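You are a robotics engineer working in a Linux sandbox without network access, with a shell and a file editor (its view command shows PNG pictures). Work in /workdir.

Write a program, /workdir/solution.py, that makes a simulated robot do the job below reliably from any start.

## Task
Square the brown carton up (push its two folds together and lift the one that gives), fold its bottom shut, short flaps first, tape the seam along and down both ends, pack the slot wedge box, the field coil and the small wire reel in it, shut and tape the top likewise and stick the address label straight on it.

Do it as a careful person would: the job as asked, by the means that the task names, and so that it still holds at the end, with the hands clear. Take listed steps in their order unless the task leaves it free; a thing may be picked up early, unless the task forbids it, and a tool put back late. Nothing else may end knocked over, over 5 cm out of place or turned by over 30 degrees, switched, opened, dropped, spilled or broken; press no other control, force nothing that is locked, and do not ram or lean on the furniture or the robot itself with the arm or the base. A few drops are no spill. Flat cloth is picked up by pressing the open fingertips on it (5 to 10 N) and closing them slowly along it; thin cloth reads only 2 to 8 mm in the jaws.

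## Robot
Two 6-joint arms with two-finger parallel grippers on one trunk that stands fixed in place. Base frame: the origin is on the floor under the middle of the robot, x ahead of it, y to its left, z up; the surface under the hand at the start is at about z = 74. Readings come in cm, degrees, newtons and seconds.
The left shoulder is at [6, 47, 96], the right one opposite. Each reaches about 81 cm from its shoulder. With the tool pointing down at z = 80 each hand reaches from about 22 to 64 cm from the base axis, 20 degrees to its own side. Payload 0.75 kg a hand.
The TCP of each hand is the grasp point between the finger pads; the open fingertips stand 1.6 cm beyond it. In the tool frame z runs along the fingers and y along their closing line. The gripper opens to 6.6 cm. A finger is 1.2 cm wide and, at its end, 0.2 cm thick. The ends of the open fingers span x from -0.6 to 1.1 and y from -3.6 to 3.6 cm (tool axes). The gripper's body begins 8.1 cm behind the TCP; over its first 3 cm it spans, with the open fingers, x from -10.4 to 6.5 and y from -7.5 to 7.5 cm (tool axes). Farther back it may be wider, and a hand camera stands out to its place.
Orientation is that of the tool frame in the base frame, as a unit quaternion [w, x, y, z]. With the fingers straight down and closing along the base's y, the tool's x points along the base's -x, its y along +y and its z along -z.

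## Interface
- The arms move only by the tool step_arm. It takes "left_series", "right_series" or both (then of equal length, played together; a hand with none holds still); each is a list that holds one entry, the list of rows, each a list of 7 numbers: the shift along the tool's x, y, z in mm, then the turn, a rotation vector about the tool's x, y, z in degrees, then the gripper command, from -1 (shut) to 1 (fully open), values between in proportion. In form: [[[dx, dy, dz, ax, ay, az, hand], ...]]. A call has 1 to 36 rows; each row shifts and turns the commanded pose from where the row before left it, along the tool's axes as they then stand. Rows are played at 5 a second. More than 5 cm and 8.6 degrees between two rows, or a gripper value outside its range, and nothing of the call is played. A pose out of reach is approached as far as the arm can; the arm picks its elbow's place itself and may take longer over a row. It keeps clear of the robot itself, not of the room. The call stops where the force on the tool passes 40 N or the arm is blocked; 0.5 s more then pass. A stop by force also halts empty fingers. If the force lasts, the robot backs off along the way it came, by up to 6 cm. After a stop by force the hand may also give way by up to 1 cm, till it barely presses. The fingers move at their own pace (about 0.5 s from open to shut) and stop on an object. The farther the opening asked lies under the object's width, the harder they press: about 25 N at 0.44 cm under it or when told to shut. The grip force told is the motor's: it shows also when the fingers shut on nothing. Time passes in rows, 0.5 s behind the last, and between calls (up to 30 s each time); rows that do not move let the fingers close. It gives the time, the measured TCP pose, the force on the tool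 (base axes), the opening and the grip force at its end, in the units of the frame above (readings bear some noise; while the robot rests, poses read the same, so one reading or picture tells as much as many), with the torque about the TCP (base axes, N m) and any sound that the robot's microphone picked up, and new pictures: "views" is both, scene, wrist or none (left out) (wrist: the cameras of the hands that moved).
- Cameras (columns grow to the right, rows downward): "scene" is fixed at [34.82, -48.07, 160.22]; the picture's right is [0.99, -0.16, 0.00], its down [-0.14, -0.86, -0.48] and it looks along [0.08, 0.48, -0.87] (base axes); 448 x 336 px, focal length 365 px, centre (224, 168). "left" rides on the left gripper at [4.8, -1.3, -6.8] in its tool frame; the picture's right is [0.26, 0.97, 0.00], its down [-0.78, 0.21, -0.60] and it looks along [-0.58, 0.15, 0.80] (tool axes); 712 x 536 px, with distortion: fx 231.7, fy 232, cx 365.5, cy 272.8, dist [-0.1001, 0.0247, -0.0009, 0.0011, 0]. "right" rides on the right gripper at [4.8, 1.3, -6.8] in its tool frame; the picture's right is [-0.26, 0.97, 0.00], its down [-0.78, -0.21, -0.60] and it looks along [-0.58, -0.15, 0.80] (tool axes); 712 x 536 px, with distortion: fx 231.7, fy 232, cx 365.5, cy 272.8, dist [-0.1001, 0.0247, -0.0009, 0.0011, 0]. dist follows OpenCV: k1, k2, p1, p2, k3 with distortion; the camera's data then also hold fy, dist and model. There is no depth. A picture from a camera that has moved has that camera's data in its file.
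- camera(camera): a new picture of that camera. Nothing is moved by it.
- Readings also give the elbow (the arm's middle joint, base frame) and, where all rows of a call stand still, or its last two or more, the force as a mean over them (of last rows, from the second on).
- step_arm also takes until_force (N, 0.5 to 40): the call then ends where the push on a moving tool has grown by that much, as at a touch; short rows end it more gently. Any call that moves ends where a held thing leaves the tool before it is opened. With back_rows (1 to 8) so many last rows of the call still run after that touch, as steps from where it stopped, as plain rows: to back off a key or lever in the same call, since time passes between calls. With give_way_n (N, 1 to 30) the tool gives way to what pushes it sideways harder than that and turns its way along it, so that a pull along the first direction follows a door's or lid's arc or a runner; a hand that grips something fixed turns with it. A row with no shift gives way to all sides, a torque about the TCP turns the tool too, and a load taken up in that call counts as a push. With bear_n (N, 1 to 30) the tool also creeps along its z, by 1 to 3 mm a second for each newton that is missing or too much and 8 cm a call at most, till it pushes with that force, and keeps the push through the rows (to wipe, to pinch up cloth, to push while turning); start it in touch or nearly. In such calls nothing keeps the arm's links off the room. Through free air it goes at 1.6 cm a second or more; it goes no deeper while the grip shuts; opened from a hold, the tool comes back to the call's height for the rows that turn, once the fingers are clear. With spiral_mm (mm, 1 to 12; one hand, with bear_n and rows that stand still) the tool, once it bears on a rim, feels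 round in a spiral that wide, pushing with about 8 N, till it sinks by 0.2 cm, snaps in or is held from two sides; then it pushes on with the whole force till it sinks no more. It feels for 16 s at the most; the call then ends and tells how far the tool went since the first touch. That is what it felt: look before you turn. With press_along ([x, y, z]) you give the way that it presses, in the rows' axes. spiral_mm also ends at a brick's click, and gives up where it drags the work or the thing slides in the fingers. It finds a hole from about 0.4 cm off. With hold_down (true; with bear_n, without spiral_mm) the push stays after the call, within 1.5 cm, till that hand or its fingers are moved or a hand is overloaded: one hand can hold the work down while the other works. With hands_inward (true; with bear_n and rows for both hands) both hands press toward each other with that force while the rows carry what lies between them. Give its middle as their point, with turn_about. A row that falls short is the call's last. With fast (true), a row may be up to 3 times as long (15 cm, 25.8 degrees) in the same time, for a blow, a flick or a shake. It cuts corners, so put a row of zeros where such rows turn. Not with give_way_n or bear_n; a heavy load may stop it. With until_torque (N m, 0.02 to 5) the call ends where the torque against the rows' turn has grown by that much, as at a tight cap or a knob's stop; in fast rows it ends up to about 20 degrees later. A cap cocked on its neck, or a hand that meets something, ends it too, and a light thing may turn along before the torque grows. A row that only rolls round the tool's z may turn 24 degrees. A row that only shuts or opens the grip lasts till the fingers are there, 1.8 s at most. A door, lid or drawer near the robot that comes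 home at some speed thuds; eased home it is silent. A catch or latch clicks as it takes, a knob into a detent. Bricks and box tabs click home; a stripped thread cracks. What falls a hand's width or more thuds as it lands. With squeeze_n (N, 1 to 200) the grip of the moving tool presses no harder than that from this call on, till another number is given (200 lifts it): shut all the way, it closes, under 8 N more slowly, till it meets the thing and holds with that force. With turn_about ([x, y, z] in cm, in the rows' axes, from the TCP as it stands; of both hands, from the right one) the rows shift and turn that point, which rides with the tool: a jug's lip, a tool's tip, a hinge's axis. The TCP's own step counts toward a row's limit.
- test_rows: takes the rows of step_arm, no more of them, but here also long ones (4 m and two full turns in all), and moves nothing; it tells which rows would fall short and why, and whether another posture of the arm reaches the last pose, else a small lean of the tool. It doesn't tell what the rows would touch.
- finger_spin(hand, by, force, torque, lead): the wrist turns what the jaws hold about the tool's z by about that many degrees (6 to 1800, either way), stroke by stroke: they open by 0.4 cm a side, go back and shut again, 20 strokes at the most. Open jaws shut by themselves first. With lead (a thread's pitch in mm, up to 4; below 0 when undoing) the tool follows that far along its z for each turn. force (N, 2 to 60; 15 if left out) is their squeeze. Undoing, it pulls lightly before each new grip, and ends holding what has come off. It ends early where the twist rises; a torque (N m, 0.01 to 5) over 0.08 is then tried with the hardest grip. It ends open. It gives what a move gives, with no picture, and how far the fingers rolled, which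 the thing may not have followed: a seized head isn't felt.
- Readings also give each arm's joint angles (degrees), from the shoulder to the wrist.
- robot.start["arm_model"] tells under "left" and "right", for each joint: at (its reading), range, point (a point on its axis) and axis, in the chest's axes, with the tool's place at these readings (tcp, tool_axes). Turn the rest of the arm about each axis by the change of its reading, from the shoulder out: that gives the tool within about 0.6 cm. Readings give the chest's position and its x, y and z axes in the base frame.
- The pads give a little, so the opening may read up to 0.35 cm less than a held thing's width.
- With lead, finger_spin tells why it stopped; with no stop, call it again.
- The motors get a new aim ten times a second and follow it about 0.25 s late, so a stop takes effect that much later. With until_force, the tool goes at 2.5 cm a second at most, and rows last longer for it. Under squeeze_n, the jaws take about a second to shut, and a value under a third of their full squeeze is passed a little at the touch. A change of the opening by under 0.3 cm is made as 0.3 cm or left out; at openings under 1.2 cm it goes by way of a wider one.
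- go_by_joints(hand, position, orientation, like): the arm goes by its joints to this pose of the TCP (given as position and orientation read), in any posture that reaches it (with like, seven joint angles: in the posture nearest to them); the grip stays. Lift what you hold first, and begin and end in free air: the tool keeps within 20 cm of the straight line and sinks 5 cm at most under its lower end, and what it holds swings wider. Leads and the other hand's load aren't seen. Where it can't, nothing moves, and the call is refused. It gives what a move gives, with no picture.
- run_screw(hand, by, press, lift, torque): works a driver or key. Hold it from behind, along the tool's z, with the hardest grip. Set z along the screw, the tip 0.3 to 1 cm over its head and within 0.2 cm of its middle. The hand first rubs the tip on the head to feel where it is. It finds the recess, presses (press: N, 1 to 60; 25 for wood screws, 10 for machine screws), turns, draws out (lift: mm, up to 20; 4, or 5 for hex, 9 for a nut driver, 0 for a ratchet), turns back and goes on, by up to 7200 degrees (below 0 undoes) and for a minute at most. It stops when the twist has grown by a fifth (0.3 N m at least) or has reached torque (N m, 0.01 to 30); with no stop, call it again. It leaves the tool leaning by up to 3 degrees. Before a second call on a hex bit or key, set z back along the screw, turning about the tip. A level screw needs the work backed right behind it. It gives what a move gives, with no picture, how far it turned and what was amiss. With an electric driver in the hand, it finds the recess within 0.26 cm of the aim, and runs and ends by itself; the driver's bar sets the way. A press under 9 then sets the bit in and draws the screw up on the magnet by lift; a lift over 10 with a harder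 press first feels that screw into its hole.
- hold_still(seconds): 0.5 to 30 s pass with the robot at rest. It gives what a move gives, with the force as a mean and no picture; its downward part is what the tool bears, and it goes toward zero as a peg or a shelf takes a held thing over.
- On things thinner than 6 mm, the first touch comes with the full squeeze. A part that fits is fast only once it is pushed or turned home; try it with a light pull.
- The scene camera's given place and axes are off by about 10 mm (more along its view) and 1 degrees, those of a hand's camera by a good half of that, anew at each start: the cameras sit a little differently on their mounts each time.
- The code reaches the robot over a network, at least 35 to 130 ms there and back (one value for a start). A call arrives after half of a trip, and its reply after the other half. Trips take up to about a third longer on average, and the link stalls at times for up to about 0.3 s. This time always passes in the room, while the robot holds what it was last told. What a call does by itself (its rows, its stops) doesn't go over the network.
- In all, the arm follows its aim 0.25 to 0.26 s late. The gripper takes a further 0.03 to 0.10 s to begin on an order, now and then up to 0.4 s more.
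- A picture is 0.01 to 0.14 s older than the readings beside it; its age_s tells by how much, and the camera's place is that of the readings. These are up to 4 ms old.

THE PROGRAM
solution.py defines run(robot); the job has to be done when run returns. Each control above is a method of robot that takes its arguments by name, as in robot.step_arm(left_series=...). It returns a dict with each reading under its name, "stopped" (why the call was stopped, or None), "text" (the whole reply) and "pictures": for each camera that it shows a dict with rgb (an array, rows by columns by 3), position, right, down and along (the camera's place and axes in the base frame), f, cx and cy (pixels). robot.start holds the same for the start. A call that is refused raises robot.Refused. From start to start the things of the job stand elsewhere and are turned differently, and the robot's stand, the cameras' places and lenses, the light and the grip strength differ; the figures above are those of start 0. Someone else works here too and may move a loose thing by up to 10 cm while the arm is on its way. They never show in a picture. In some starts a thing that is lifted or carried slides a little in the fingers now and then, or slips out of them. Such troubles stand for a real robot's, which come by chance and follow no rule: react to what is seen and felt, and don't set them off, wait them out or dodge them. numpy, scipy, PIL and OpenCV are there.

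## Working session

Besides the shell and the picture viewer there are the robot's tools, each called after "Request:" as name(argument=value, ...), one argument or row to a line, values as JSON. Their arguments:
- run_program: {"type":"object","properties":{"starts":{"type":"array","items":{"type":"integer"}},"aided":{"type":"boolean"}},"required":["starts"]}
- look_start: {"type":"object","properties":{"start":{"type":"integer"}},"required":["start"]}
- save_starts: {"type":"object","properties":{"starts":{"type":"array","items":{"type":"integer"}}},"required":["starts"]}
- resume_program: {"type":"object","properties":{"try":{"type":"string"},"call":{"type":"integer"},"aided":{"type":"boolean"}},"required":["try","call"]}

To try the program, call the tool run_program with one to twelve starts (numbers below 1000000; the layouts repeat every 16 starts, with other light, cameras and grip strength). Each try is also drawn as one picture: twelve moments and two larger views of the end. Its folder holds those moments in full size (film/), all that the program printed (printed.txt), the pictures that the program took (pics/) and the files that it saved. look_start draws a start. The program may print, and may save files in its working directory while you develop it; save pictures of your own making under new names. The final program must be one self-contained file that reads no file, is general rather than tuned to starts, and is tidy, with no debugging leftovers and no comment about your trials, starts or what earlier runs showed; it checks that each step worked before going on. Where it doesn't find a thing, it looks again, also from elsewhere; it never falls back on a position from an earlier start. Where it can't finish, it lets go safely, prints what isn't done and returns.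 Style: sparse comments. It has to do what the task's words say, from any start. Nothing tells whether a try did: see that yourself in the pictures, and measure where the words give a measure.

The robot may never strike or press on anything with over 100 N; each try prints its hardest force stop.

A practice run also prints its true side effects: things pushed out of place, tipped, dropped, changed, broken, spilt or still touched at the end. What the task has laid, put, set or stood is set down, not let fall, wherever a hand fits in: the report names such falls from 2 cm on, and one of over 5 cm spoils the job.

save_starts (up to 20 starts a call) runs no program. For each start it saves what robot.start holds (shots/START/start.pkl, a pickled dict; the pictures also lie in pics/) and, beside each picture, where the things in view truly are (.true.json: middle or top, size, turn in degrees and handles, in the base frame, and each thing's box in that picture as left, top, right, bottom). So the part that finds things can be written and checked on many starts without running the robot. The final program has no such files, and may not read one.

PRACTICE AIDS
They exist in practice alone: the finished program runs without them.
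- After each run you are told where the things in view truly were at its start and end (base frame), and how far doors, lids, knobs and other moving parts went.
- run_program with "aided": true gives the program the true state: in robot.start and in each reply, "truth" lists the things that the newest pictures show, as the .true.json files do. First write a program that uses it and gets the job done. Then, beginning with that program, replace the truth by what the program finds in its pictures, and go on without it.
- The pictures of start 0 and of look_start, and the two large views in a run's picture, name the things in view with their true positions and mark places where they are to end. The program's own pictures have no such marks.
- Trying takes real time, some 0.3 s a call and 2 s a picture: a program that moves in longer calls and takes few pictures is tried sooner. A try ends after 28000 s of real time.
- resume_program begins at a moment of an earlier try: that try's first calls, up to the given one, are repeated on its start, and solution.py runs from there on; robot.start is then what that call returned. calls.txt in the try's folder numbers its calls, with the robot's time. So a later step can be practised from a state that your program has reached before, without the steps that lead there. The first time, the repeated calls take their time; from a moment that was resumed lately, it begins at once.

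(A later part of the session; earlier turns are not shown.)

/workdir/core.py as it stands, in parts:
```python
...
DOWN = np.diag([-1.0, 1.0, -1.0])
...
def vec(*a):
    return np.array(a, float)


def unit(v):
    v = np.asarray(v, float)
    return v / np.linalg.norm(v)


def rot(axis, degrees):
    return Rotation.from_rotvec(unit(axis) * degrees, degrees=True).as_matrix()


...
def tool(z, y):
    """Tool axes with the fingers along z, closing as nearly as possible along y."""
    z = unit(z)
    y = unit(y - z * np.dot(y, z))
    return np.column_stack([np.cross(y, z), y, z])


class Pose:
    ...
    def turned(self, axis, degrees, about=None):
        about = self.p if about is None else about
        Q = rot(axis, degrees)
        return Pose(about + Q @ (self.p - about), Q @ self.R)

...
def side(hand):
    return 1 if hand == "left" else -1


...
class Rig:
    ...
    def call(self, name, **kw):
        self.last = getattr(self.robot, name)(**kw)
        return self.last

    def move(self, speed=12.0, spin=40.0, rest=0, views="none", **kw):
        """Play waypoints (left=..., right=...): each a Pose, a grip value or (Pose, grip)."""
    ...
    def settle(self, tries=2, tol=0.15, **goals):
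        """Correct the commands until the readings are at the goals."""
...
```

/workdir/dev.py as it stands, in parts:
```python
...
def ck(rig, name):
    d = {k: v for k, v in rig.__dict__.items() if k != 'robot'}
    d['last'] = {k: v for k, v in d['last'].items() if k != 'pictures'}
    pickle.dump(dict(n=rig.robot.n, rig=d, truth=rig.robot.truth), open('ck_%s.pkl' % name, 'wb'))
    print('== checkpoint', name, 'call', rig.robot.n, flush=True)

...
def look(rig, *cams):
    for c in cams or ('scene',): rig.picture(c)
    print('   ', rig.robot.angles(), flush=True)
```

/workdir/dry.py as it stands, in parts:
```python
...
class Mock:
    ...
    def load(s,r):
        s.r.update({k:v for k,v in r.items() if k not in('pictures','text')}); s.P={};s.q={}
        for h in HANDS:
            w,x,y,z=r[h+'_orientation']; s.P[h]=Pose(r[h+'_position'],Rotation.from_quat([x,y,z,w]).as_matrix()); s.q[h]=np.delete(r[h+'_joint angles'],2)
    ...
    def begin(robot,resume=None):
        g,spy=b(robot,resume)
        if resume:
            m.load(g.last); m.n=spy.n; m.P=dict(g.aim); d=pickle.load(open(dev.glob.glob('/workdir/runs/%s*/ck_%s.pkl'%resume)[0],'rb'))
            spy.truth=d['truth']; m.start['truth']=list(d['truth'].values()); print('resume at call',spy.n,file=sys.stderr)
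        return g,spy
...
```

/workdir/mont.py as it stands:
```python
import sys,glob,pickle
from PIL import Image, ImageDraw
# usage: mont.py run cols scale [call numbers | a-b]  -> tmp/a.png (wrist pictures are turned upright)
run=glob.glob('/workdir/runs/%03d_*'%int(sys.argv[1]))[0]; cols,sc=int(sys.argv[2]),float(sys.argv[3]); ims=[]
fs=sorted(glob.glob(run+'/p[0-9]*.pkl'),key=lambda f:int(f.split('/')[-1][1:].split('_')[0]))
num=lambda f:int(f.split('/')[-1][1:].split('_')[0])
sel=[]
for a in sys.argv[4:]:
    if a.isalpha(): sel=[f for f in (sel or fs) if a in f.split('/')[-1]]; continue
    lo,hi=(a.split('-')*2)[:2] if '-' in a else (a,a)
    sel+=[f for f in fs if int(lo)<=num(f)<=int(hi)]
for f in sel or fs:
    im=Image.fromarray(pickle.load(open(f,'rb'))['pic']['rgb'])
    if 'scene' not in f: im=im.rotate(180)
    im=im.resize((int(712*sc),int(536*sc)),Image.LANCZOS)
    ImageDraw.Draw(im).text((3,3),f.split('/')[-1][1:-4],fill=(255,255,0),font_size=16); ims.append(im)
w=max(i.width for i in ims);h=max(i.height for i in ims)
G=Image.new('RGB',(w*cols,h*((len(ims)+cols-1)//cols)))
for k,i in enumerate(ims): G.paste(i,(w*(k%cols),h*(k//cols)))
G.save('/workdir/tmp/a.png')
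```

Request:
run_program(
  starts=[10],
  aided=true,
)

```text
start 10: the program ran to its end; ended at 31 s after 29 calls; force stops 0; side effects: none; picture: runs/006_start10/film.png
truly, at the start (base frame, cm): brown carton middle [44.3, 7.2, 74.2], turned -88.0 degrees; slot wedge box middle [40.8, 30.8, 76.1], turned -87.0 degrees; brown carton inside top [39.8, 7.0, 81.8], turned -88.0 degrees; field coil middle [49.5, 36.1, 76.2], turned -87.0 degrees; small wire reel middle [50.0, 26.3, 76.5], turned -87.0 degrees; address label middle [35.6, -31.9, 81.5], turned -89.0 degrees; brown carton back bottom flap middle [36.0, -8.2, 75.1], turned to 0.0 degrees (shut 90.0, open 0.0); brown carton back wall middle [44.9, -7.8, 75.1], turned to 178.0 degrees (shut 90.0, open 0.0); brown carton right wall middle [45.0, -10.8, 74.4], turned to 2.0 degrees (shut 90.0, open 0.0); brown carton front bottom flap middle [35.4, 6.8, 74.2], turned to 0.0 degrees (shut 90.0, open 0.0); brown carton left bottom flap middle [35.7, 9.8, 74.8], turned to 0.0 degrees (shut 90.0, open 0.0); brown carton left wall middle [44.2, 10.2, 74.8], turned to 2.0 degrees (shut 90.0, open 0.0); brown carton back top flap middle [53.8, -7.5, 75.1], turned to 0.0 degrees (shut 90.0, open 0.0); brown carton front top flap middle [53.2, 7.5, 74.2], turned to 0.0 degrees (shut 90.0, open 0.0); label feeder middle [38.9, -31.8, 77.7], turned -89.0 degrees; brown carton left top flap middle [52.7, 10.5, 74.8], turned to 0.0 degrees (shut 90.0, open 0.0)
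truly, at the end (base frame, cm): brown carton middle [44.3, 8.2, 74.2], turned -89.0 degrees; slot wedge box middle [40.8, 30.8, 76.1], turned -87.0 degrees; brown carton inside top [39.8, 8.1, 81.8], turned -89.0 degrees; field coil middle [49.5, 36.1, 76.2], turned -87.0 degrees; small wire reel middle [50.0, 26.3, 76.5], turned -87.0 degrees; address label middle [35.6, -31.9, 81.5], turned -89.0 degrees; brown carton left wall middle [44.2, 11.2, 74.8], turned to 2.0 degrees (shut 90.0, open 0.0); packing board middle [45.6, 31.1, 74.3], turned -87.0 degrees; brown carton left bottom flap middle [35.7, 11.0, 74.8], turned to 0.0 degrees (shut 90.0, open 0.0); brown carton left top flap middle [52.7, 11.4, 74.8], turned to 0.0 degrees (shut 90.0, open 0.0); brown carton front bottom flap middle [35.4, 8.0, 74.2], turned to 0.0 degrees (shut 90.0, open 0.0); brown carton front top flap middle [53.2, 8.4, 74.2], turned to 0.0 degrees (shut 90.0, open 0.0); brown carton back wall middle [44.6, -6.8, 75.1], turned to 178.0 degrees (shut 90.0, open 0.0); brown carton right wall middle [44.7, -9.8, 74.4], turned to 2.0 degrees (shut 90.0, open 0.0); brown carton back top flap middle [53.5, -6.6, 75.1], turned to 0.0 degrees (shut 90.0, open 0.0); brown carton back bottom flap middle [35.7, -7.0, 75.1], turned to 0.0 degrees (shut 90.0, open 0.0)
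truly, parts that move: brown carton back bottom flap turns from 90 (shut) to 0 (open) degrees: 0 at the start, 0 to 0 on the way, 0 at the end; brown carton back wall turns from 90 (shut) to 0 (open) degrees: 178 at the start, 178 to 178 on the way, 178 at the end; brown carton right wall turns from 90 (shut) to 0 (open) degrees: 2 at the start, 2 to 2 on the way, 2 at the end; brown carton front bottom flap turns from 90 (shut) to 0 (open) degrees: 0 at the start, 0 to 0 on the way, 0 at the end; brown carton left bottom flap turns from 90 (shut) to 0 (open) degrees: 0 at the start, 0 to 0 on the way, 0 at the end; brown carton left wall turns from 90 (shut) to 0 (open) degrees: 2 at the start, 2 to 2 on the way, 2 at the end; brown carton back top flap turns from 90 (shut) to 0 (open) degrees: 0 at the start, 0 to 0 on the way, 0 at the end; brown carton front top flap turns from 90 (shut) to 0 (open) degrees: 0 at the start, 0 to 0 on the way, 0 at the end
6.9] yaw 82 tilt 0
[[-1.  -0.  -0. ]
 [-0.   1.   0.3]
 [-0.   0.3 -1. ]]
left err [0.3 0.0 0.5] [-0.3 -0.2 0.1] q [ 29.  36. 101.  28.  36. -82.] right err [0.0 0.5 0.5] [0.9 -0.2 0.2] q [32. 40. 91. 19. 44. 17.]
== checkpoint a call 5
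#6 mv t=8.4 | L[43.9 19.8 75.8] F[-17.2 15.8 19.9] T[0.17 0.55 -0.18] w6.6
#7 mv t=9.8 | R[45.3 -16.3 76.5] F[-10.1 -9.3 8.1] T[-0.32 0.14 -0.05] w6.6
#8 camera t=None scene
    babf=0 batf=0 baw=178 frbf=0 frtf=0 lebf=0 letf=0 lew=2 | carton [44.3 7.2 74.2] yaw -88 tilt 0
#9 mv t=10.9 | R[45.4 -15.9 76.5] F[-8.6 -6.8 3.9] T[0.07 -0.17 -0.09] w6.6
#10 camera t=None scene
#11 camera t=None right
    babf=0 batf=0 baw=178 frbf=0 frtf=0 lebf=0 letf=0 lew=2 | carton [44.3 7.2 74.2] yaw -88 tilt 0
#12 mv t=12.3 | R[44.8 -15.1 76.8] F[7.6 4.9 -8.3] T[-0.03 -0.20 0.10] w6.6
#13 camera t=None scene
    babf=0 batf=0 baw=178 frbf=0 frtf=0 lebf=0 letf=0 lew=2 | carton [44.3 7.9 74.2] yaw -89 tilt 0
#14 mv t=13.6 | R[44.6 -14.3 78.7] F[1.4 1.5 -8.3] T[0.19 -0.27 -0.12] w6.6
#15 camera t=None scene
    babf=0 batf=0 baw=178 frbf=0 frtf=0 lebf=0 letf=0 lew=2 | carton [44.3 8.2 74.2] yaw -89 tilt 0
#16 mv t=15.5 | R[44.6 -11.9 82.6] F[1.9 1.8 -7.8] T[0.22 -0.22 -0.12] w6.6
#17 camera t=None scene
    babf=0 batf=0 baw=178 frbf=0 frtf=0 lebf=0 letf=0 lew=2 riw=2 | carton [44.3 8.2 74.2] yaw -89 tilt 0
#18 mv t=17.6 | R[44.8 -7.7 87.5] F[-10.9 -9.2 -0.4] T[0.25 -0.17 -0.12] w6.6
#19 camera t=None scene
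    babf=0 batf=0 baw=178 frbf=0 frtf=0 lebf=0 letf=0 lew=2 riw=2 | carton [44.3 8.2 74.2] yaw -89 tilt 0
#20 mv t=20.3 | R[44.6 -0.2 89.5] F[-14.2 -15.1 -1.9] T[0.27 -0.15 -0.05] w6.6
#21 camera t=None scene
    babf=0 batf=0 baw=178 frbf=0 frtf=0 lebf=0 letf=0 lew=2 riw=2 | carton [44.3 8.2 74.2] yaw -89 tilt 0
#22 camera t=None left
#23 camera t=None right
    babf=0 batf=0 baw=178 frbf=0 frtf=0 lebf=0 letf=0 lew=2 riw=2 | carton [44.3 8.2 74.2] yaw -89 tilt 0
== checkpoint b call 23
#24 mv t=22.0 | R[44.6 -3.1 88.0] F[17.7 17.5 -1.3] T[-0.30 0.14 0.06] w6.6
#25 camera t=None scene
    babf=0 batf=0 baw=178 frbf=0 frtf=0 lebf=0 letf=0 lew=2 riw=2 | carton [44.3 8.2 74.2] yaw -89 tilt 0
#26 mv t=24.7 | R[44.9 -7.0 94.1] F[13.6 12.3 -1.4] T[0.12 -0.31 -0.09] w6.6
#27 camera t=None scene
    babf=0 batf=0 baw=178 frbf=0 frtf=0 lebf=0 letf=0 lew=2 riw=2 | carton [44.3 8.2 74.2] yaw -89 tilt 0
#28 hold_still t=30.4
#29 camera t=None scene
    babf=0 batf=0 baw=178 frbf=0 frtf=0 lebf=0 letf=0 lew=2 riw=2 | carton [44.3 8.2 74.2] yaw -89 tilt 0
```

```bash
cd /workdir; python3 mont.py 6 2 1 11 22
```

```text
(no output)
```

View /workdir/tmp/a.png

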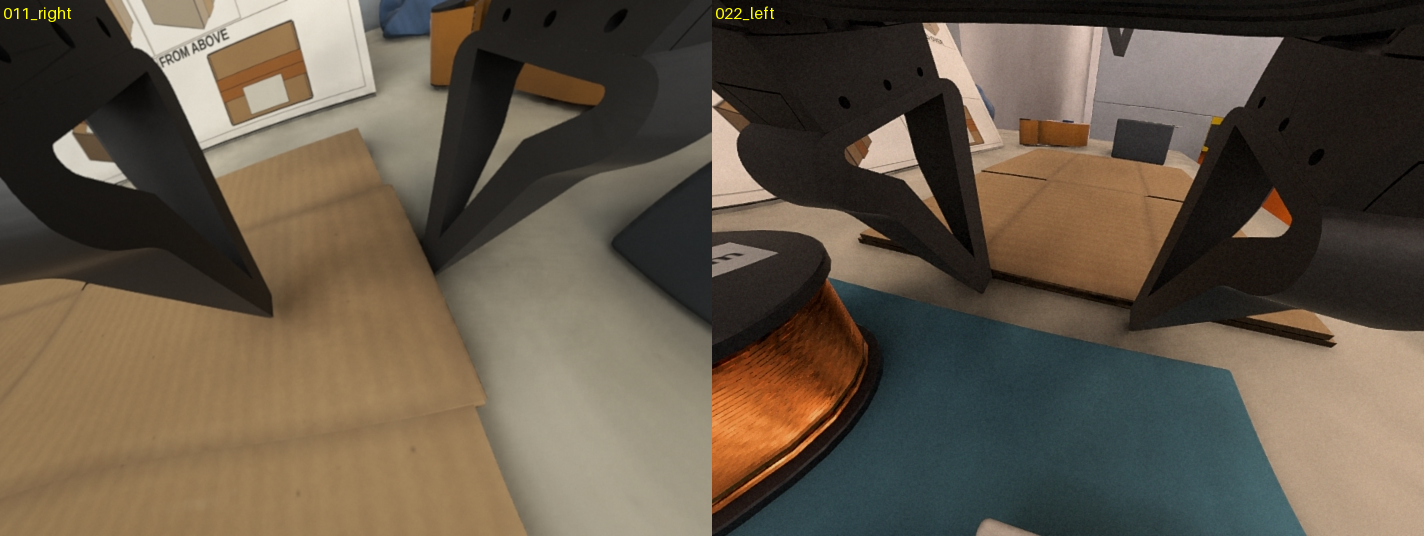

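```bash
cd /workdir; cat > exp.py <<'EOF'
from dev import *
def tipat(p,R,off=(0,0,1.6)): return Pose(p-R@vec(*off),R)
def run(robot):
    g,spy=begin(robot,('006','a'))
    T=spy.truth
    yaw=T['brown carton']['yaw']; u=rot(Z,yaw)@X   # toward the right fold
    v=rot(Z,90)@u
    c=vec(*T['brown carton']['centre']); c[2]=74
    lf=c-10.5*u; hinge=c+10.5*u-1.6*u
    def RR(t): return tool(rot(v,t)@-Z,-u)
    off=(0,-3.3,1.6)
    r0=g.aim['right']+0.15*Z
    for d in (2.5,3.5,4.2):
        g.move(right=r0-d*u,speed=2); look(g)
    for a in (8,16,30,45,60,75,90):
        p=hinge+14.8*(np.cos(np.radians(a))*u+np.sin(np.radians(a))*Z)
        g.move(right=tipat(p-min(2,0.5+a/20)*Z-1*u,RR(15),off),speed=4); look(g)
    look(g,'left','right')
    ck(g,'b')
    g.move(right=g.aim['right']+3*u,speed=4); look(g)
    g.move(right=g.aim['right']+4*u+6*Z,speed=4); look(g)
    g.call('hold_still',seconds=5); look(g)
EOF
python3 dry.py 10
```

```text
dry ok: calls 33 rows 55resume at call 5
```

Request:
resume_program(
  try="006_start10",
  call=5,
  aided=true,
)

```text
start 10: the program ran to its end; ended at 35 s after 28 calls; force stops 0; side effects: pk carton right is still touched; pk carton left is still touched; picture: runs/007_start10/film.png
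truly, at the start (base frame, cm): brown carton middle [44.3, 7.2, 74.2], turned -88.0 degrees; slot wedge box middle [40.8, 30.8, 76.1], turned -87.0 degrees; brown carton inside top [39.8, 7.0, 81.8], turned -88.0 degrees; field coil middle [49.5, 36.1, 76.2], turned -87.0 degrees; small wire reel middle [50.0, 26.3, 76.5], turned -87.0 degrees; address label middle [35.6, -31.9, 81.5], turned -89.0 degrees; brown carton back bottom flap middle [36.0, -8.2, 75.1], turned to 0.0 degrees (shut 90.0, open 0.0); brown carton back wall middle [44.9, -7.8, 75.1], turned to 178.0 degrees (shut 90.0, open 0.0); brown carton right wall middle [45.0, -10.8, 74.4], turned to 2.0 degrees (shut 90.0, open 0.0); brown carton front bottom flap middle [35.4, 6.8, 74.2], turned to 0.0 degrees (shut 90.0, open 0.0); brown carton left bottom flap middle [35.7, 9.8, 74.8], turned to 0.0 degrees (shut 90.0, open 0.0); brown carton left wall middle [44.2, 10.2, 74.8], turned to 2.0 degrees (shut 90.0, open 0.0); brown carton back top flap middle [53.8, -7.5, 75.1], turned to 0.0 degrees (shut 90.0, open 0.0); brown carton front top flap middle [53.2, 7.5, 74.2], turned to 0.0 degrees (shut 90.0, open 0.0); label feeder middle [38.9, -31.8, 77.7], turned -89.0 degrees; brown carton left top flap middle [52.7, 10.5, 74.8], turned to 0.0 degrees (shut 90.0, open 0.0)
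truly, at the end (base frame, cm): brown carton middle [42.7, 11.4, 80.4], turned -85.0 degrees; slot wedge box middle [40.8, 31.0, 76.1], turned -87.0 degrees; brown carton inside top [37.9, 15.6, 86.6], turned -85.0 degrees; field coil middle [49.5, 36.3, 76.2], turned -87.0 degrees; small wire reel middle [50.2, 26.8, 76.5], turned -87.0 degrees; address label middle [35.6, -31.9, 81.5], turned -89.0 degrees; brown carton right wall middle [43.9, -2.8, 91.5], turned to 2.0 degrees (shut 90.0, open 0.0); brown carton back wall middle [43.6, 0.0, 90.2], turned to 178.0 degrees (shut 90.0, open 0.0); brown carton left wall middle [42.5, 14.2, 79.2], turned to 2.0 degrees (shut 90.0, open 0.0); brown carton right top flap middle [52.3, -2.1, 91.5], turned to -0.0 degrees (shut 90.0, open 0.0); brown carton left top flap middle [50.9, 14.9, 79.2], turned to 0.0 degrees (shut 90.0, open 0.0); brown carton right bottom flap middle [35.4, -3.5, 91.5], turned to -0.0 degrees (shut 90.0, open 0.0); brown carton back top flap middle [52.5, 0.8, 90.2], turned to 0.0 degrees (shut 90.0, open 0.0); packing board middle [45.6, 31.3, 74.3], turned -87.0 degrees; brown carton back bottom flap middle [34.8, -0.7, 90.2], turned to 0.0 degrees (shut 90.0, open 0.0); brown carton front top flap middle [51.5, 12.2, 80.4], turned to -0.0 degrees (shut 90.0, open 0.0)
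truly, parts that move: brown carton back bottom flap turns from 90 (shut) to 0 (open) degrees: 0 at the start, 0 to 0 on the way, 0 at the end; brown carton back wall turns from 90 (shut) to 0 (open) degrees: 178 at the start, 178 to 178 on the way, 178 at the end; brown carton right wall turns from 90 (shut) to 0 (open) degrees: 2 at the start, 2 to 2 on the way, 2 at the end; brown carton front bottom flap turns from 90 (shut) to 0 (open) degrees: 0 at the start, 0 to 0 on the way, 0 at the end; brown carton left bottom flap turns from 90 (shut) to 0 (open) degrees: 0 at the start, 0 to 0 on the way, -0 at the end; brown carton left wall turns from 90 (shut) to 0 (open) degrees: 2 at the start, 2 to 2 on the way, 2 at the end; brown carton back top flap turns from 90 (shut) to 0 (open) degrees: 0 at the start, 0 to 0 on the way, 0 at the end; brown carton front top flap turns from 90 (shut) to 0 (open) degrees: 0 at the start, 0 to 0 on the way, -0 at the end
.1 76.5] F[-11.8 -13.7 5.7] T[0.01 -0.09 -0.24] w6.6
#11 camera t=None scene
    babf=0 batf=0 baw=178 frbf=0 frtf=0 lebf=0 letf=0 lew=2 | carton [44.9 8.7 74.2] yaw -89 tilt 0
#12 mv t=12.7 | R[45.6 -14.1 76.6] F[2.3 -3.6 -4.1] T[-0.22 -0.06 0.06] w6.6
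#13 camera t=None scene
    babf=0 batf=0 baw=178 frbf=0 frtf=0 lebf=0 letf=0 lew=2 ribf=-0 | carton [44.9 8.7 74.2] yaw -89 tilt 0
#14 mv t=14.0 | R[45.5 -14.1 77.5] F[2.6 -4.2 -8.1] T[0.13 -0.24 -0.18] w6.6
#15 camera t=None scene
    babf=0 batf=0 baw=178 frbf=0 frtf=0 lebf=0 letf=0 lew=2 ribf=-0 | carton [44.9 8.7 74.5] yaw -89 tilt 2
#16 mv t=15.5 | R[46.3 -13.7 80.0] F[2.9 -8.3 -7.8] T[0.15 -0.23 -0.17] w6.6
#17 camera t=None scene
    babf=0 batf=0 baw=178 frbf=0 frtf=0 lebf=0 letf=0 lew=2 ribf=-0 | carton [45.1 8.9 75.2] yaw -88 tilt 6
#18 mv t=17.2 | R[47.6 -12.7 83.0] F[3.0 -11.9 -5.7] T[0.03 -0.16 -0.19] w6.6
#19 camera t=None scene
    babf=0 batf=0 baw=178 frbf=0 frtf=0 lebf=0 letf=0 lew=2 | carton [45.6 9.4 76.1] yaw -86 tilt 11
#20 mv t=18.9 | R[49.6 -11.3 87.4] F[-9.3 -27.5 4.5] T[-0.11 -0.06 0.01] w6.6
#21 camera t=None scene
    babf=0 batf=0 baw=178 frbf=0 frtf=0 lebf=0 letf=0 lew=2 | carton [46.3 9.8 77.4] yaw -83 tilt 18
#22 mv t=20.2 | R[50.0 -10.8 87.2] F[11.9 8.4 -0.9] T[-0.19 0.20 0.07] w6.6 stopped in row 3 (right hand): the arm was blocked (hand on something outside); the commanded pose is now the measured one
#23 camera t=None scene
    babf=0 batf=0 baw=178 frbf=0 frtf=0 lebf=0 letf=0 lew=2 | carton [46.6 10.1 77.5] yaw -83 tilt 18
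#24 mv t=24.5 | R[49.3 -2.0 91.5] F[-9.3 -24.9 10.1] T[0.53 0.12 0.25] w6.6
#25 camera t=None scene
    babf=0 batf=0 baw=178 frbf=0 lebf=0 letf=0 lew=2 ritf=-0 riw=2 | carton [46.2 11.9 80.7] yaw -84 tilt 39
#26 camera t=None left
#27 camera t=None right
    babf=0 batf=0 baw=178 frbf=0 lebf=0 letf=0 lew=2 ritf=-0 riw=2 | carton [46.2 11.9 80.7] yaw -84 tilt 39
== checkpoint b call 27
#28 mv t=26.2 | R[47.7 -3.0 90.7] F[16.8 6.5 8.5] T[0.83 -0.03 -0.52] w6.6
#29 camera t=None scene
    babf=0 batf=0 baw=178 frbf=0 lebf=0 letf=0 lew=2 ritf=-0 riw=2 | carton [45.6 11.6 80.4] yaw -88 tilt 37
#30 mv t=28.9 | R[44.8 -4.8 94.5] F[16.6 15.3 -1.0] T[0.17 -0.29 -0.09] w6.6
#31 camera t=None scene
    babf=0 batf=0 baw=178 frtf=0 lebf=-0 letf=0 lew=2 ritf=-0 riw=2 | carton [42.7 11.5 80.4] yaw -85 tilt 37
#32 hold_still t=34.6
#33 camera t=None scene
    babf=0 batf=0 baw=178 frtf=-0 lebf=-0 letf=0 lew=2 ritf=-0 riw=2 | carton [42.7 11.4 80.4] yaw -85 tilt 37
```

```bash
cd /workdir; head -8 runs/007_start10/printed.txt | cut -c1-150; python3 mont.py 7 3 0.8 17 21 25-27 33
```

```text
#6 mv t=9.2 | R[45.2 -14.9 76.5] F[-9.6 -7.1 3.8] T[0.04 -0.32 -0.02] w6.6
#7 camera t=None scene
    babf=0 batf=0 baw=178 frbf=0 frtf=0 lebf=0 letf=0 lew=2 | carton [44.2 7.9 74.2] yaw -88 tilt 0
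#8 mv t=10.5 | R[45.3 -14.3 76.6] F[-10.5 -8.6 4.7] T[0.13 -0.18 -0.15] w6.6
#9 camera t=None scene
    babf=0 batf=0 baw=178 frbf=0 frtf=0 lebf=0 letf=0 lew=2 | carton [44.8 8.6 74.2] yaw -89 tilt 0
#10 mv t=11.6 | R[45.6 -14.1 76.5] F[-11.8 -13.7 5.7] T[0.01 -0.09 -0.24] w6.6
#11 camera t=None scene
```

View /workdir/tmp/a.png

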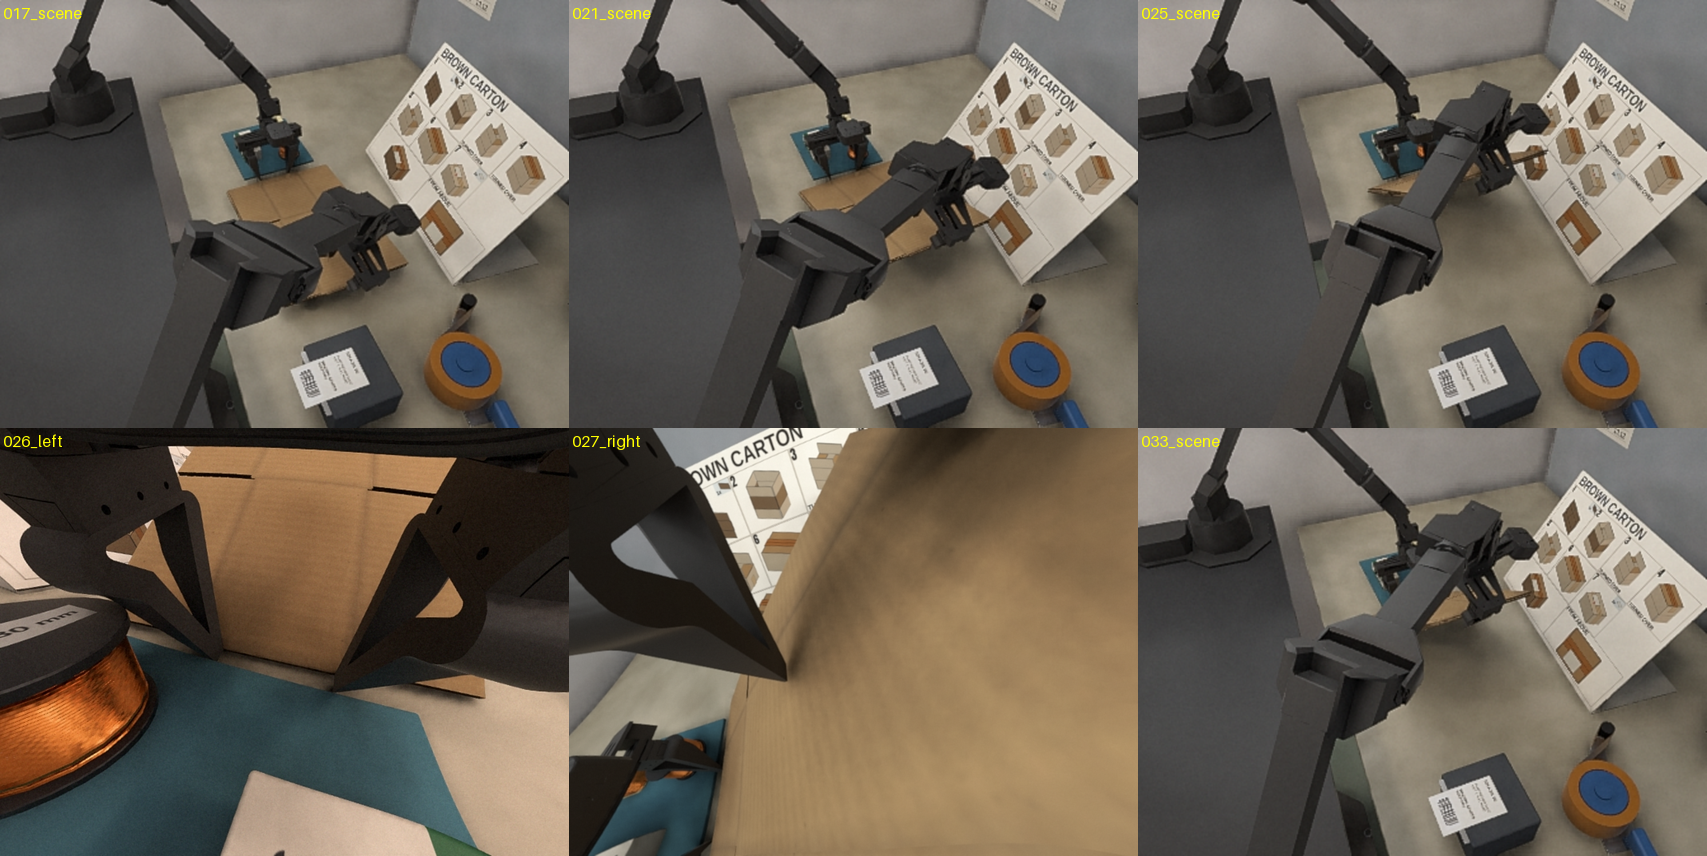

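```bash
cd /workdir; python3 -c "
import pickle
from PIL import Image
def L(f,box,s): 
    im=Image.fromarray(pickle.load(open(f,'rb'))['pic']['rgb']).rotate(180).crop(box); return im.resize((im.width*s,im.height*s),Image.LANCZOS).point(lambda v:int(255*(v/255)**.6))
a=L('runs/004_start10/p006_right.pkl',(100,240,570,330),3); b=L('runs/004_start10/p025_right.pkl',(100,200,570,290),3); c=L('runs/006_start10/p022_left.pkl',(130,220,630,360),3)
G=Image.new('RGB',(1500,960)); G.paste(a,(0,0)); G.paste(b,(0,270)); G.paste(c,(0,540)); G.save('tmp/a.png')"
```

```text
(no output)
```

View /workdir/tmp/a.png

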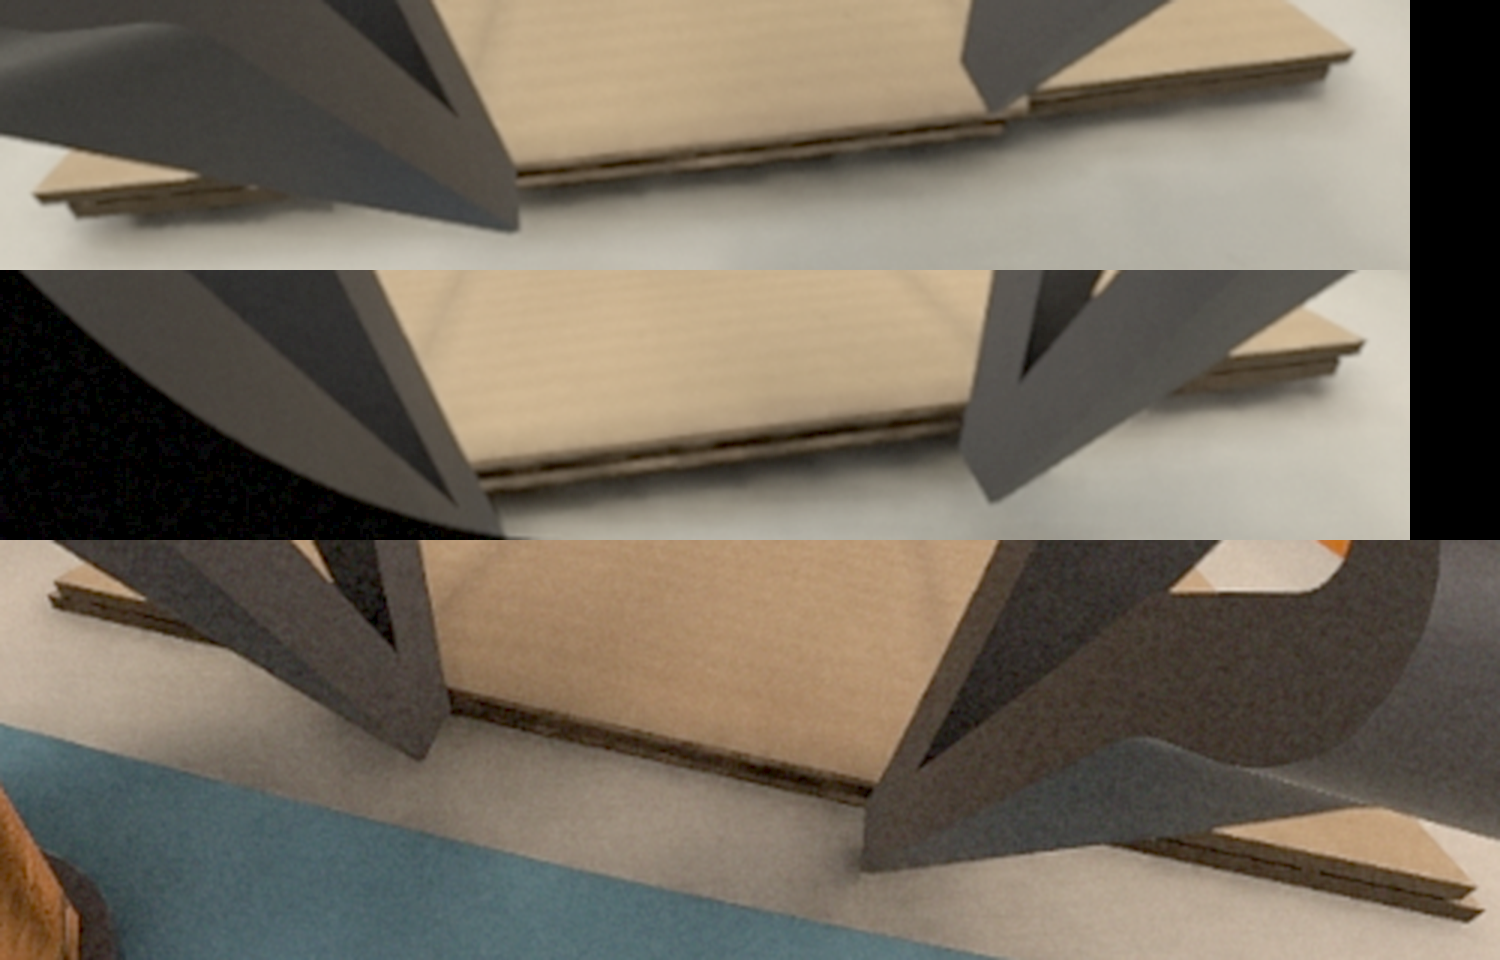

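```bash
cd /workdir; cat > exp.py <<'EOF'
from dev import *
def campose(h,pos,along,up):
    # tool pose that puts the hand camera at pos looking along
    s=side(h)
    C=np.column_stack([[0.2588*s,0.9659,0],[-0.775,0.208*s,-0.597],[-0.577,0.154*s,0.802]])
    a=unit(along); d=unit(up-a*(up@a)); W=np.column_stack([np.cross(d,a),d,a])
    U,_,V=np.linalg.svd(W@C.T); R=U@V
    return Pose(pos-R@vec(4.8,-1.3*s,-6.8),R)
def run(robot):
    g,spy=begin(robot); spy.quiet=True
    R=Pose([40,-10,90],DOWN)
    L=campose('left',vec(40,17,97),-Y-0.15*Z,Z)
    g.move(right=R+vec(0,-10,5),left=Pose([35,30,100],DOWN))
    g.move(left=L); g.move(right=R); g.settle(left=L,right=R); look(g,'left')
    g.move(right=R.turned(Z,-90)); g.settle(right=R.turned(Z,-90)); look(g,'left')
    g.move(right=-1.0,rest=3); look(g,'left')
    g.move(right=R.turned(Z,90));g.settle(right=R.turned(Z,90)); look(g,'left')
    g.move(right=(Pose([48,-25,98],DOWN),1.0),left=Pose([35,30,100],DOWN))
    for pos,al in (((53,-24,92),(0.05,0,-1)),((55,-36,95),(0.05,0,-1)),((47,-22,86),(0.7,0,-1)),((55,-14,84),(0,-1,-1))):
        P=campose('right',vec(*pos),vec(*al),X if al[1]==0 else -Y)
        g.move(right=P); g.settle(right=P); look(g,'right')
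EOF
python3 dry.py 10
```

```text
dry ok: calls 19 rows 111DRY call 12 right room/pos/q -99.0 [ 52.6 -24.2  85.6] None jump 12
DRY call 14 right room/pos/q -99.0 [ 53.7 -26.   84.1] None jump 0
DRY call 16 right room/pos/q 2.0193629482011204 [ 54.8 -34.   85.5] [ 12.5  68.   19.7   7.  120.8  -0.4] jump 18
```

```bash
cd /workdir; python3 - <<'EOF'
s=open('exp.py').read()
i=s.index("    for pos,al in")
s=s[:i]+'''    g.move(right=Pose([48,-25,98],DOWN).turned(Z,90))
    for pos,al in (((56,-24,92),(-0.05,0,-1)),((57,-37,97),(-0.05,0,-1)),((62,-22,87),(-0.6,0,-1))):
        P=campose('right',vec(*pos),vec(*al),-X)
        g.move(right=P); g.settle(right=P); look(g,'right')
'''
open('exp.py','w').write(s)
EOF
python3 dry.py 10
```

```text
dry ok: calls 18 rows 119
```

Request:
run_program(
  starts=[10],
  aided=true,
)

```text
start 10: the program ran to its end; ended at 36 s after 27 calls; force stops 1, the hardest at 40 N; side effects: none; picture: runs/008_start10/film.png
truly, at the start (base frame, cm): brown carton middle [44.3, 7.2, 74.2], turned -88.0 degrees; slot wedge box middle [40.8, 30.8, 76.1], turned -87.0 degrees; brown carton inside top [39.8, 7.0, 81.8], turned -88.0 degrees; field coil middle [49.5, 36.1, 76.2], turned -87.0 degrees; small wire reel middle [50.0, 26.3, 76.5], turned -87.0 degrees; address label middle [35.6, -31.9, 81.5], turned -89.0 degrees; brown carton back bottom flap middle [36.0, -8.2, 75.1], turned to 0.0 degrees (shut 90.0, open 0.0); brown carton back wall middle [44.9, -7.8, 75.1], turned to 178.0 degrees (shut 90.0, open 0.0); brown carton right wall middle [45.0, -10.8, 74.4], turned to 2.0 degrees (shut 90.0, open 0.0); brown carton front bottom flap middle [35.4, 6.8, 74.2], turned to 0.0 degrees (shut 90.0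, open 0.0); brown carton left bottom flap middle [35.7, 9.8, 74.8], turned to 0.0 degrees (shut 90.0, open 0.0); brown carton left wall middle [44.2, 10.2, 74.8], turned to 2.0 degrees (shut 90.0, open 0.0); brown carton back top flap middle [53.8, -7.5, 75.1], turned to 0.0 degrees (shut 90.0, open 0.0); brown carton front top flap middle [53.2, 7.5, 74.2], turned to 0.0 degrees (shut 90.0, open 0.0); label feeder middle [38.9, -31.8, 77.7], turned -89.0 degrees; brown carton left top flap middle [52.7, 10.5, 74.8], turned to 0.0 degrees (shut 90.0, open 0.0)
truly, at the end (base frame, cm): slot wedge box middle [40.8, 30.8, 76.1], turned -87.0 degrees; brown carton inside top [41.6, 6.3, 81.8], turned -98.0 degrees; field coil middle [49.5, 36.1, 76.2], turned -87.0 degrees; small wire reel middle [50.0, 26.3, 76.5], turned -87.0 degrees; address label middle [54.6, -33.4, 81.5], turned -161.0 degrees; brown carton right top flap middle [51.9, -13.3, 74.4], turned to 0.0 degrees (shut 90.0, open 0.0); brown carton back top flap middle [52.7, -10.3, 75.1], turned to 0.0 degrees (shut 90.0, open 0.0); label feeder middle [50.2, -32.6, 77.7], turned -150.0 degrees; brown carton back wall middle [43.9, -9.1, 75.1], turned to 178.0 degrees (shut 90.0, open 0.0); blue tape gun middle [60.7, -43.5, 76.9], turned 82.0 degrees; brown carton left bottom flap middle [38.0, 9.9, 74.8], turned to 0.0 degrees (shut 90.0, open 0.0); brown carton front bottom flap middle [37.2, 7.0, 74.2], turned to 0.0 degrees (shut 90.0, open 0.0); brown carton left wall middle [46.4, 8.7, 74.8], turned to 2.0 degrees (shut 90.0, open 0.0); brown carton left top flap middle [54.8, 7.5, 74.8], turned to 0.0 degrees (shut 90.0, open 0.0); brown carton front top flap middle [54.8, 4.5, 74.2], turned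 to 0.0 degrees (shut 90.0, open 0.0); brown carton back bottom flap middle [35.1, -7.9, 75.1], turned to 0.4 degrees (shut 90.0, open 0.0)
truly, parts that move: brown carton back bottom flap turns from 90 (shut) to 0 (open) degrees: 0 at the start, 0 to 0.4 on the way, 0.4 at the end; brown carton back wall turns from 90 (shut) to 0 (open) degrees: 178 at the start, 178 to 178 on the way, 178 at the end; brown carton right wall turns from 90 (shut) to 0 (open) degrees: 2 at the start, 2 to 2 on the way, 2 at the end; brown carton front bottom flap turns from 90 (shut) to 0 (open) degrees: 0 at the start, 0 to 0 on the way, 0 at the end; brown carton left bottom flap turns from 90 (shut) to 0 (open) degrees: 0 at the start, 0 to 0 on the way, 0 at the end; brown carton left wall turns from 90 (shut) to 0 (open) degrees: 2 at the start, 2 to 2 on the way, 2 at the end; brown carton back top flap turns from 90 (shut) to 0 (open) degrees: 0 at the start, 0 to 0 on the way, 0 at the end; brown carton front top flap turns from 90 (shut) to 0 (open) degrees: 0 at the start, 0 to 0 on the way, 0 at the end
    babf=0 batf=0 baw=178 frbf=0 frtf=0 lebf=0 letf=0 lew=2 riw=2 | 
    babf=0 batf=0 baw=178 frbf=0 frtf=0 lebf=0 letf=0 lew=2 riw=2 | 
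    babf=0 batf=0 baw=178 frbf=0 frtf=0 lebf=0 letf=0 lew=2 riw=2 | 
    babf=0 batf=0 baw=178 frbf=0 frtf=0 lebf=0 letf=0 lew=2 riw=2 | 
    babf=0 batf=0 baw=178 frbf=0 frtf=0 lebf=0 letf=0 lew=2 ribf=0 ritf=0 riw=2 | 
    babf=0 batf=0 baw=178 frbf=0 frtf=0 lebf=0 letf=0 lew=2 ribf=0 ritf=0 riw=2 | 
#24 mv t=32.2 | R[31.5 -26.9 75.8] F[-1.4 -2.6 1.0] T[0.34 -0.03 0.07] w6.6 stopped in row 7 (right hand): the force on the tool passed its limit at 40 N (the readings are from after the stop); the commanded pose is now the measured one
    babf=0 batf=0 baw=178 frbf=0 frtf=0 lebf=0 letf=0 lew=2 ritf=0 riw=2 | pe gun [60.7 -43.5 76.9] yaw 82 tilt 0
```

```bash
cd /workdir; python3 mont.py 8 3 1 1-16
```

```text
(no output)
```

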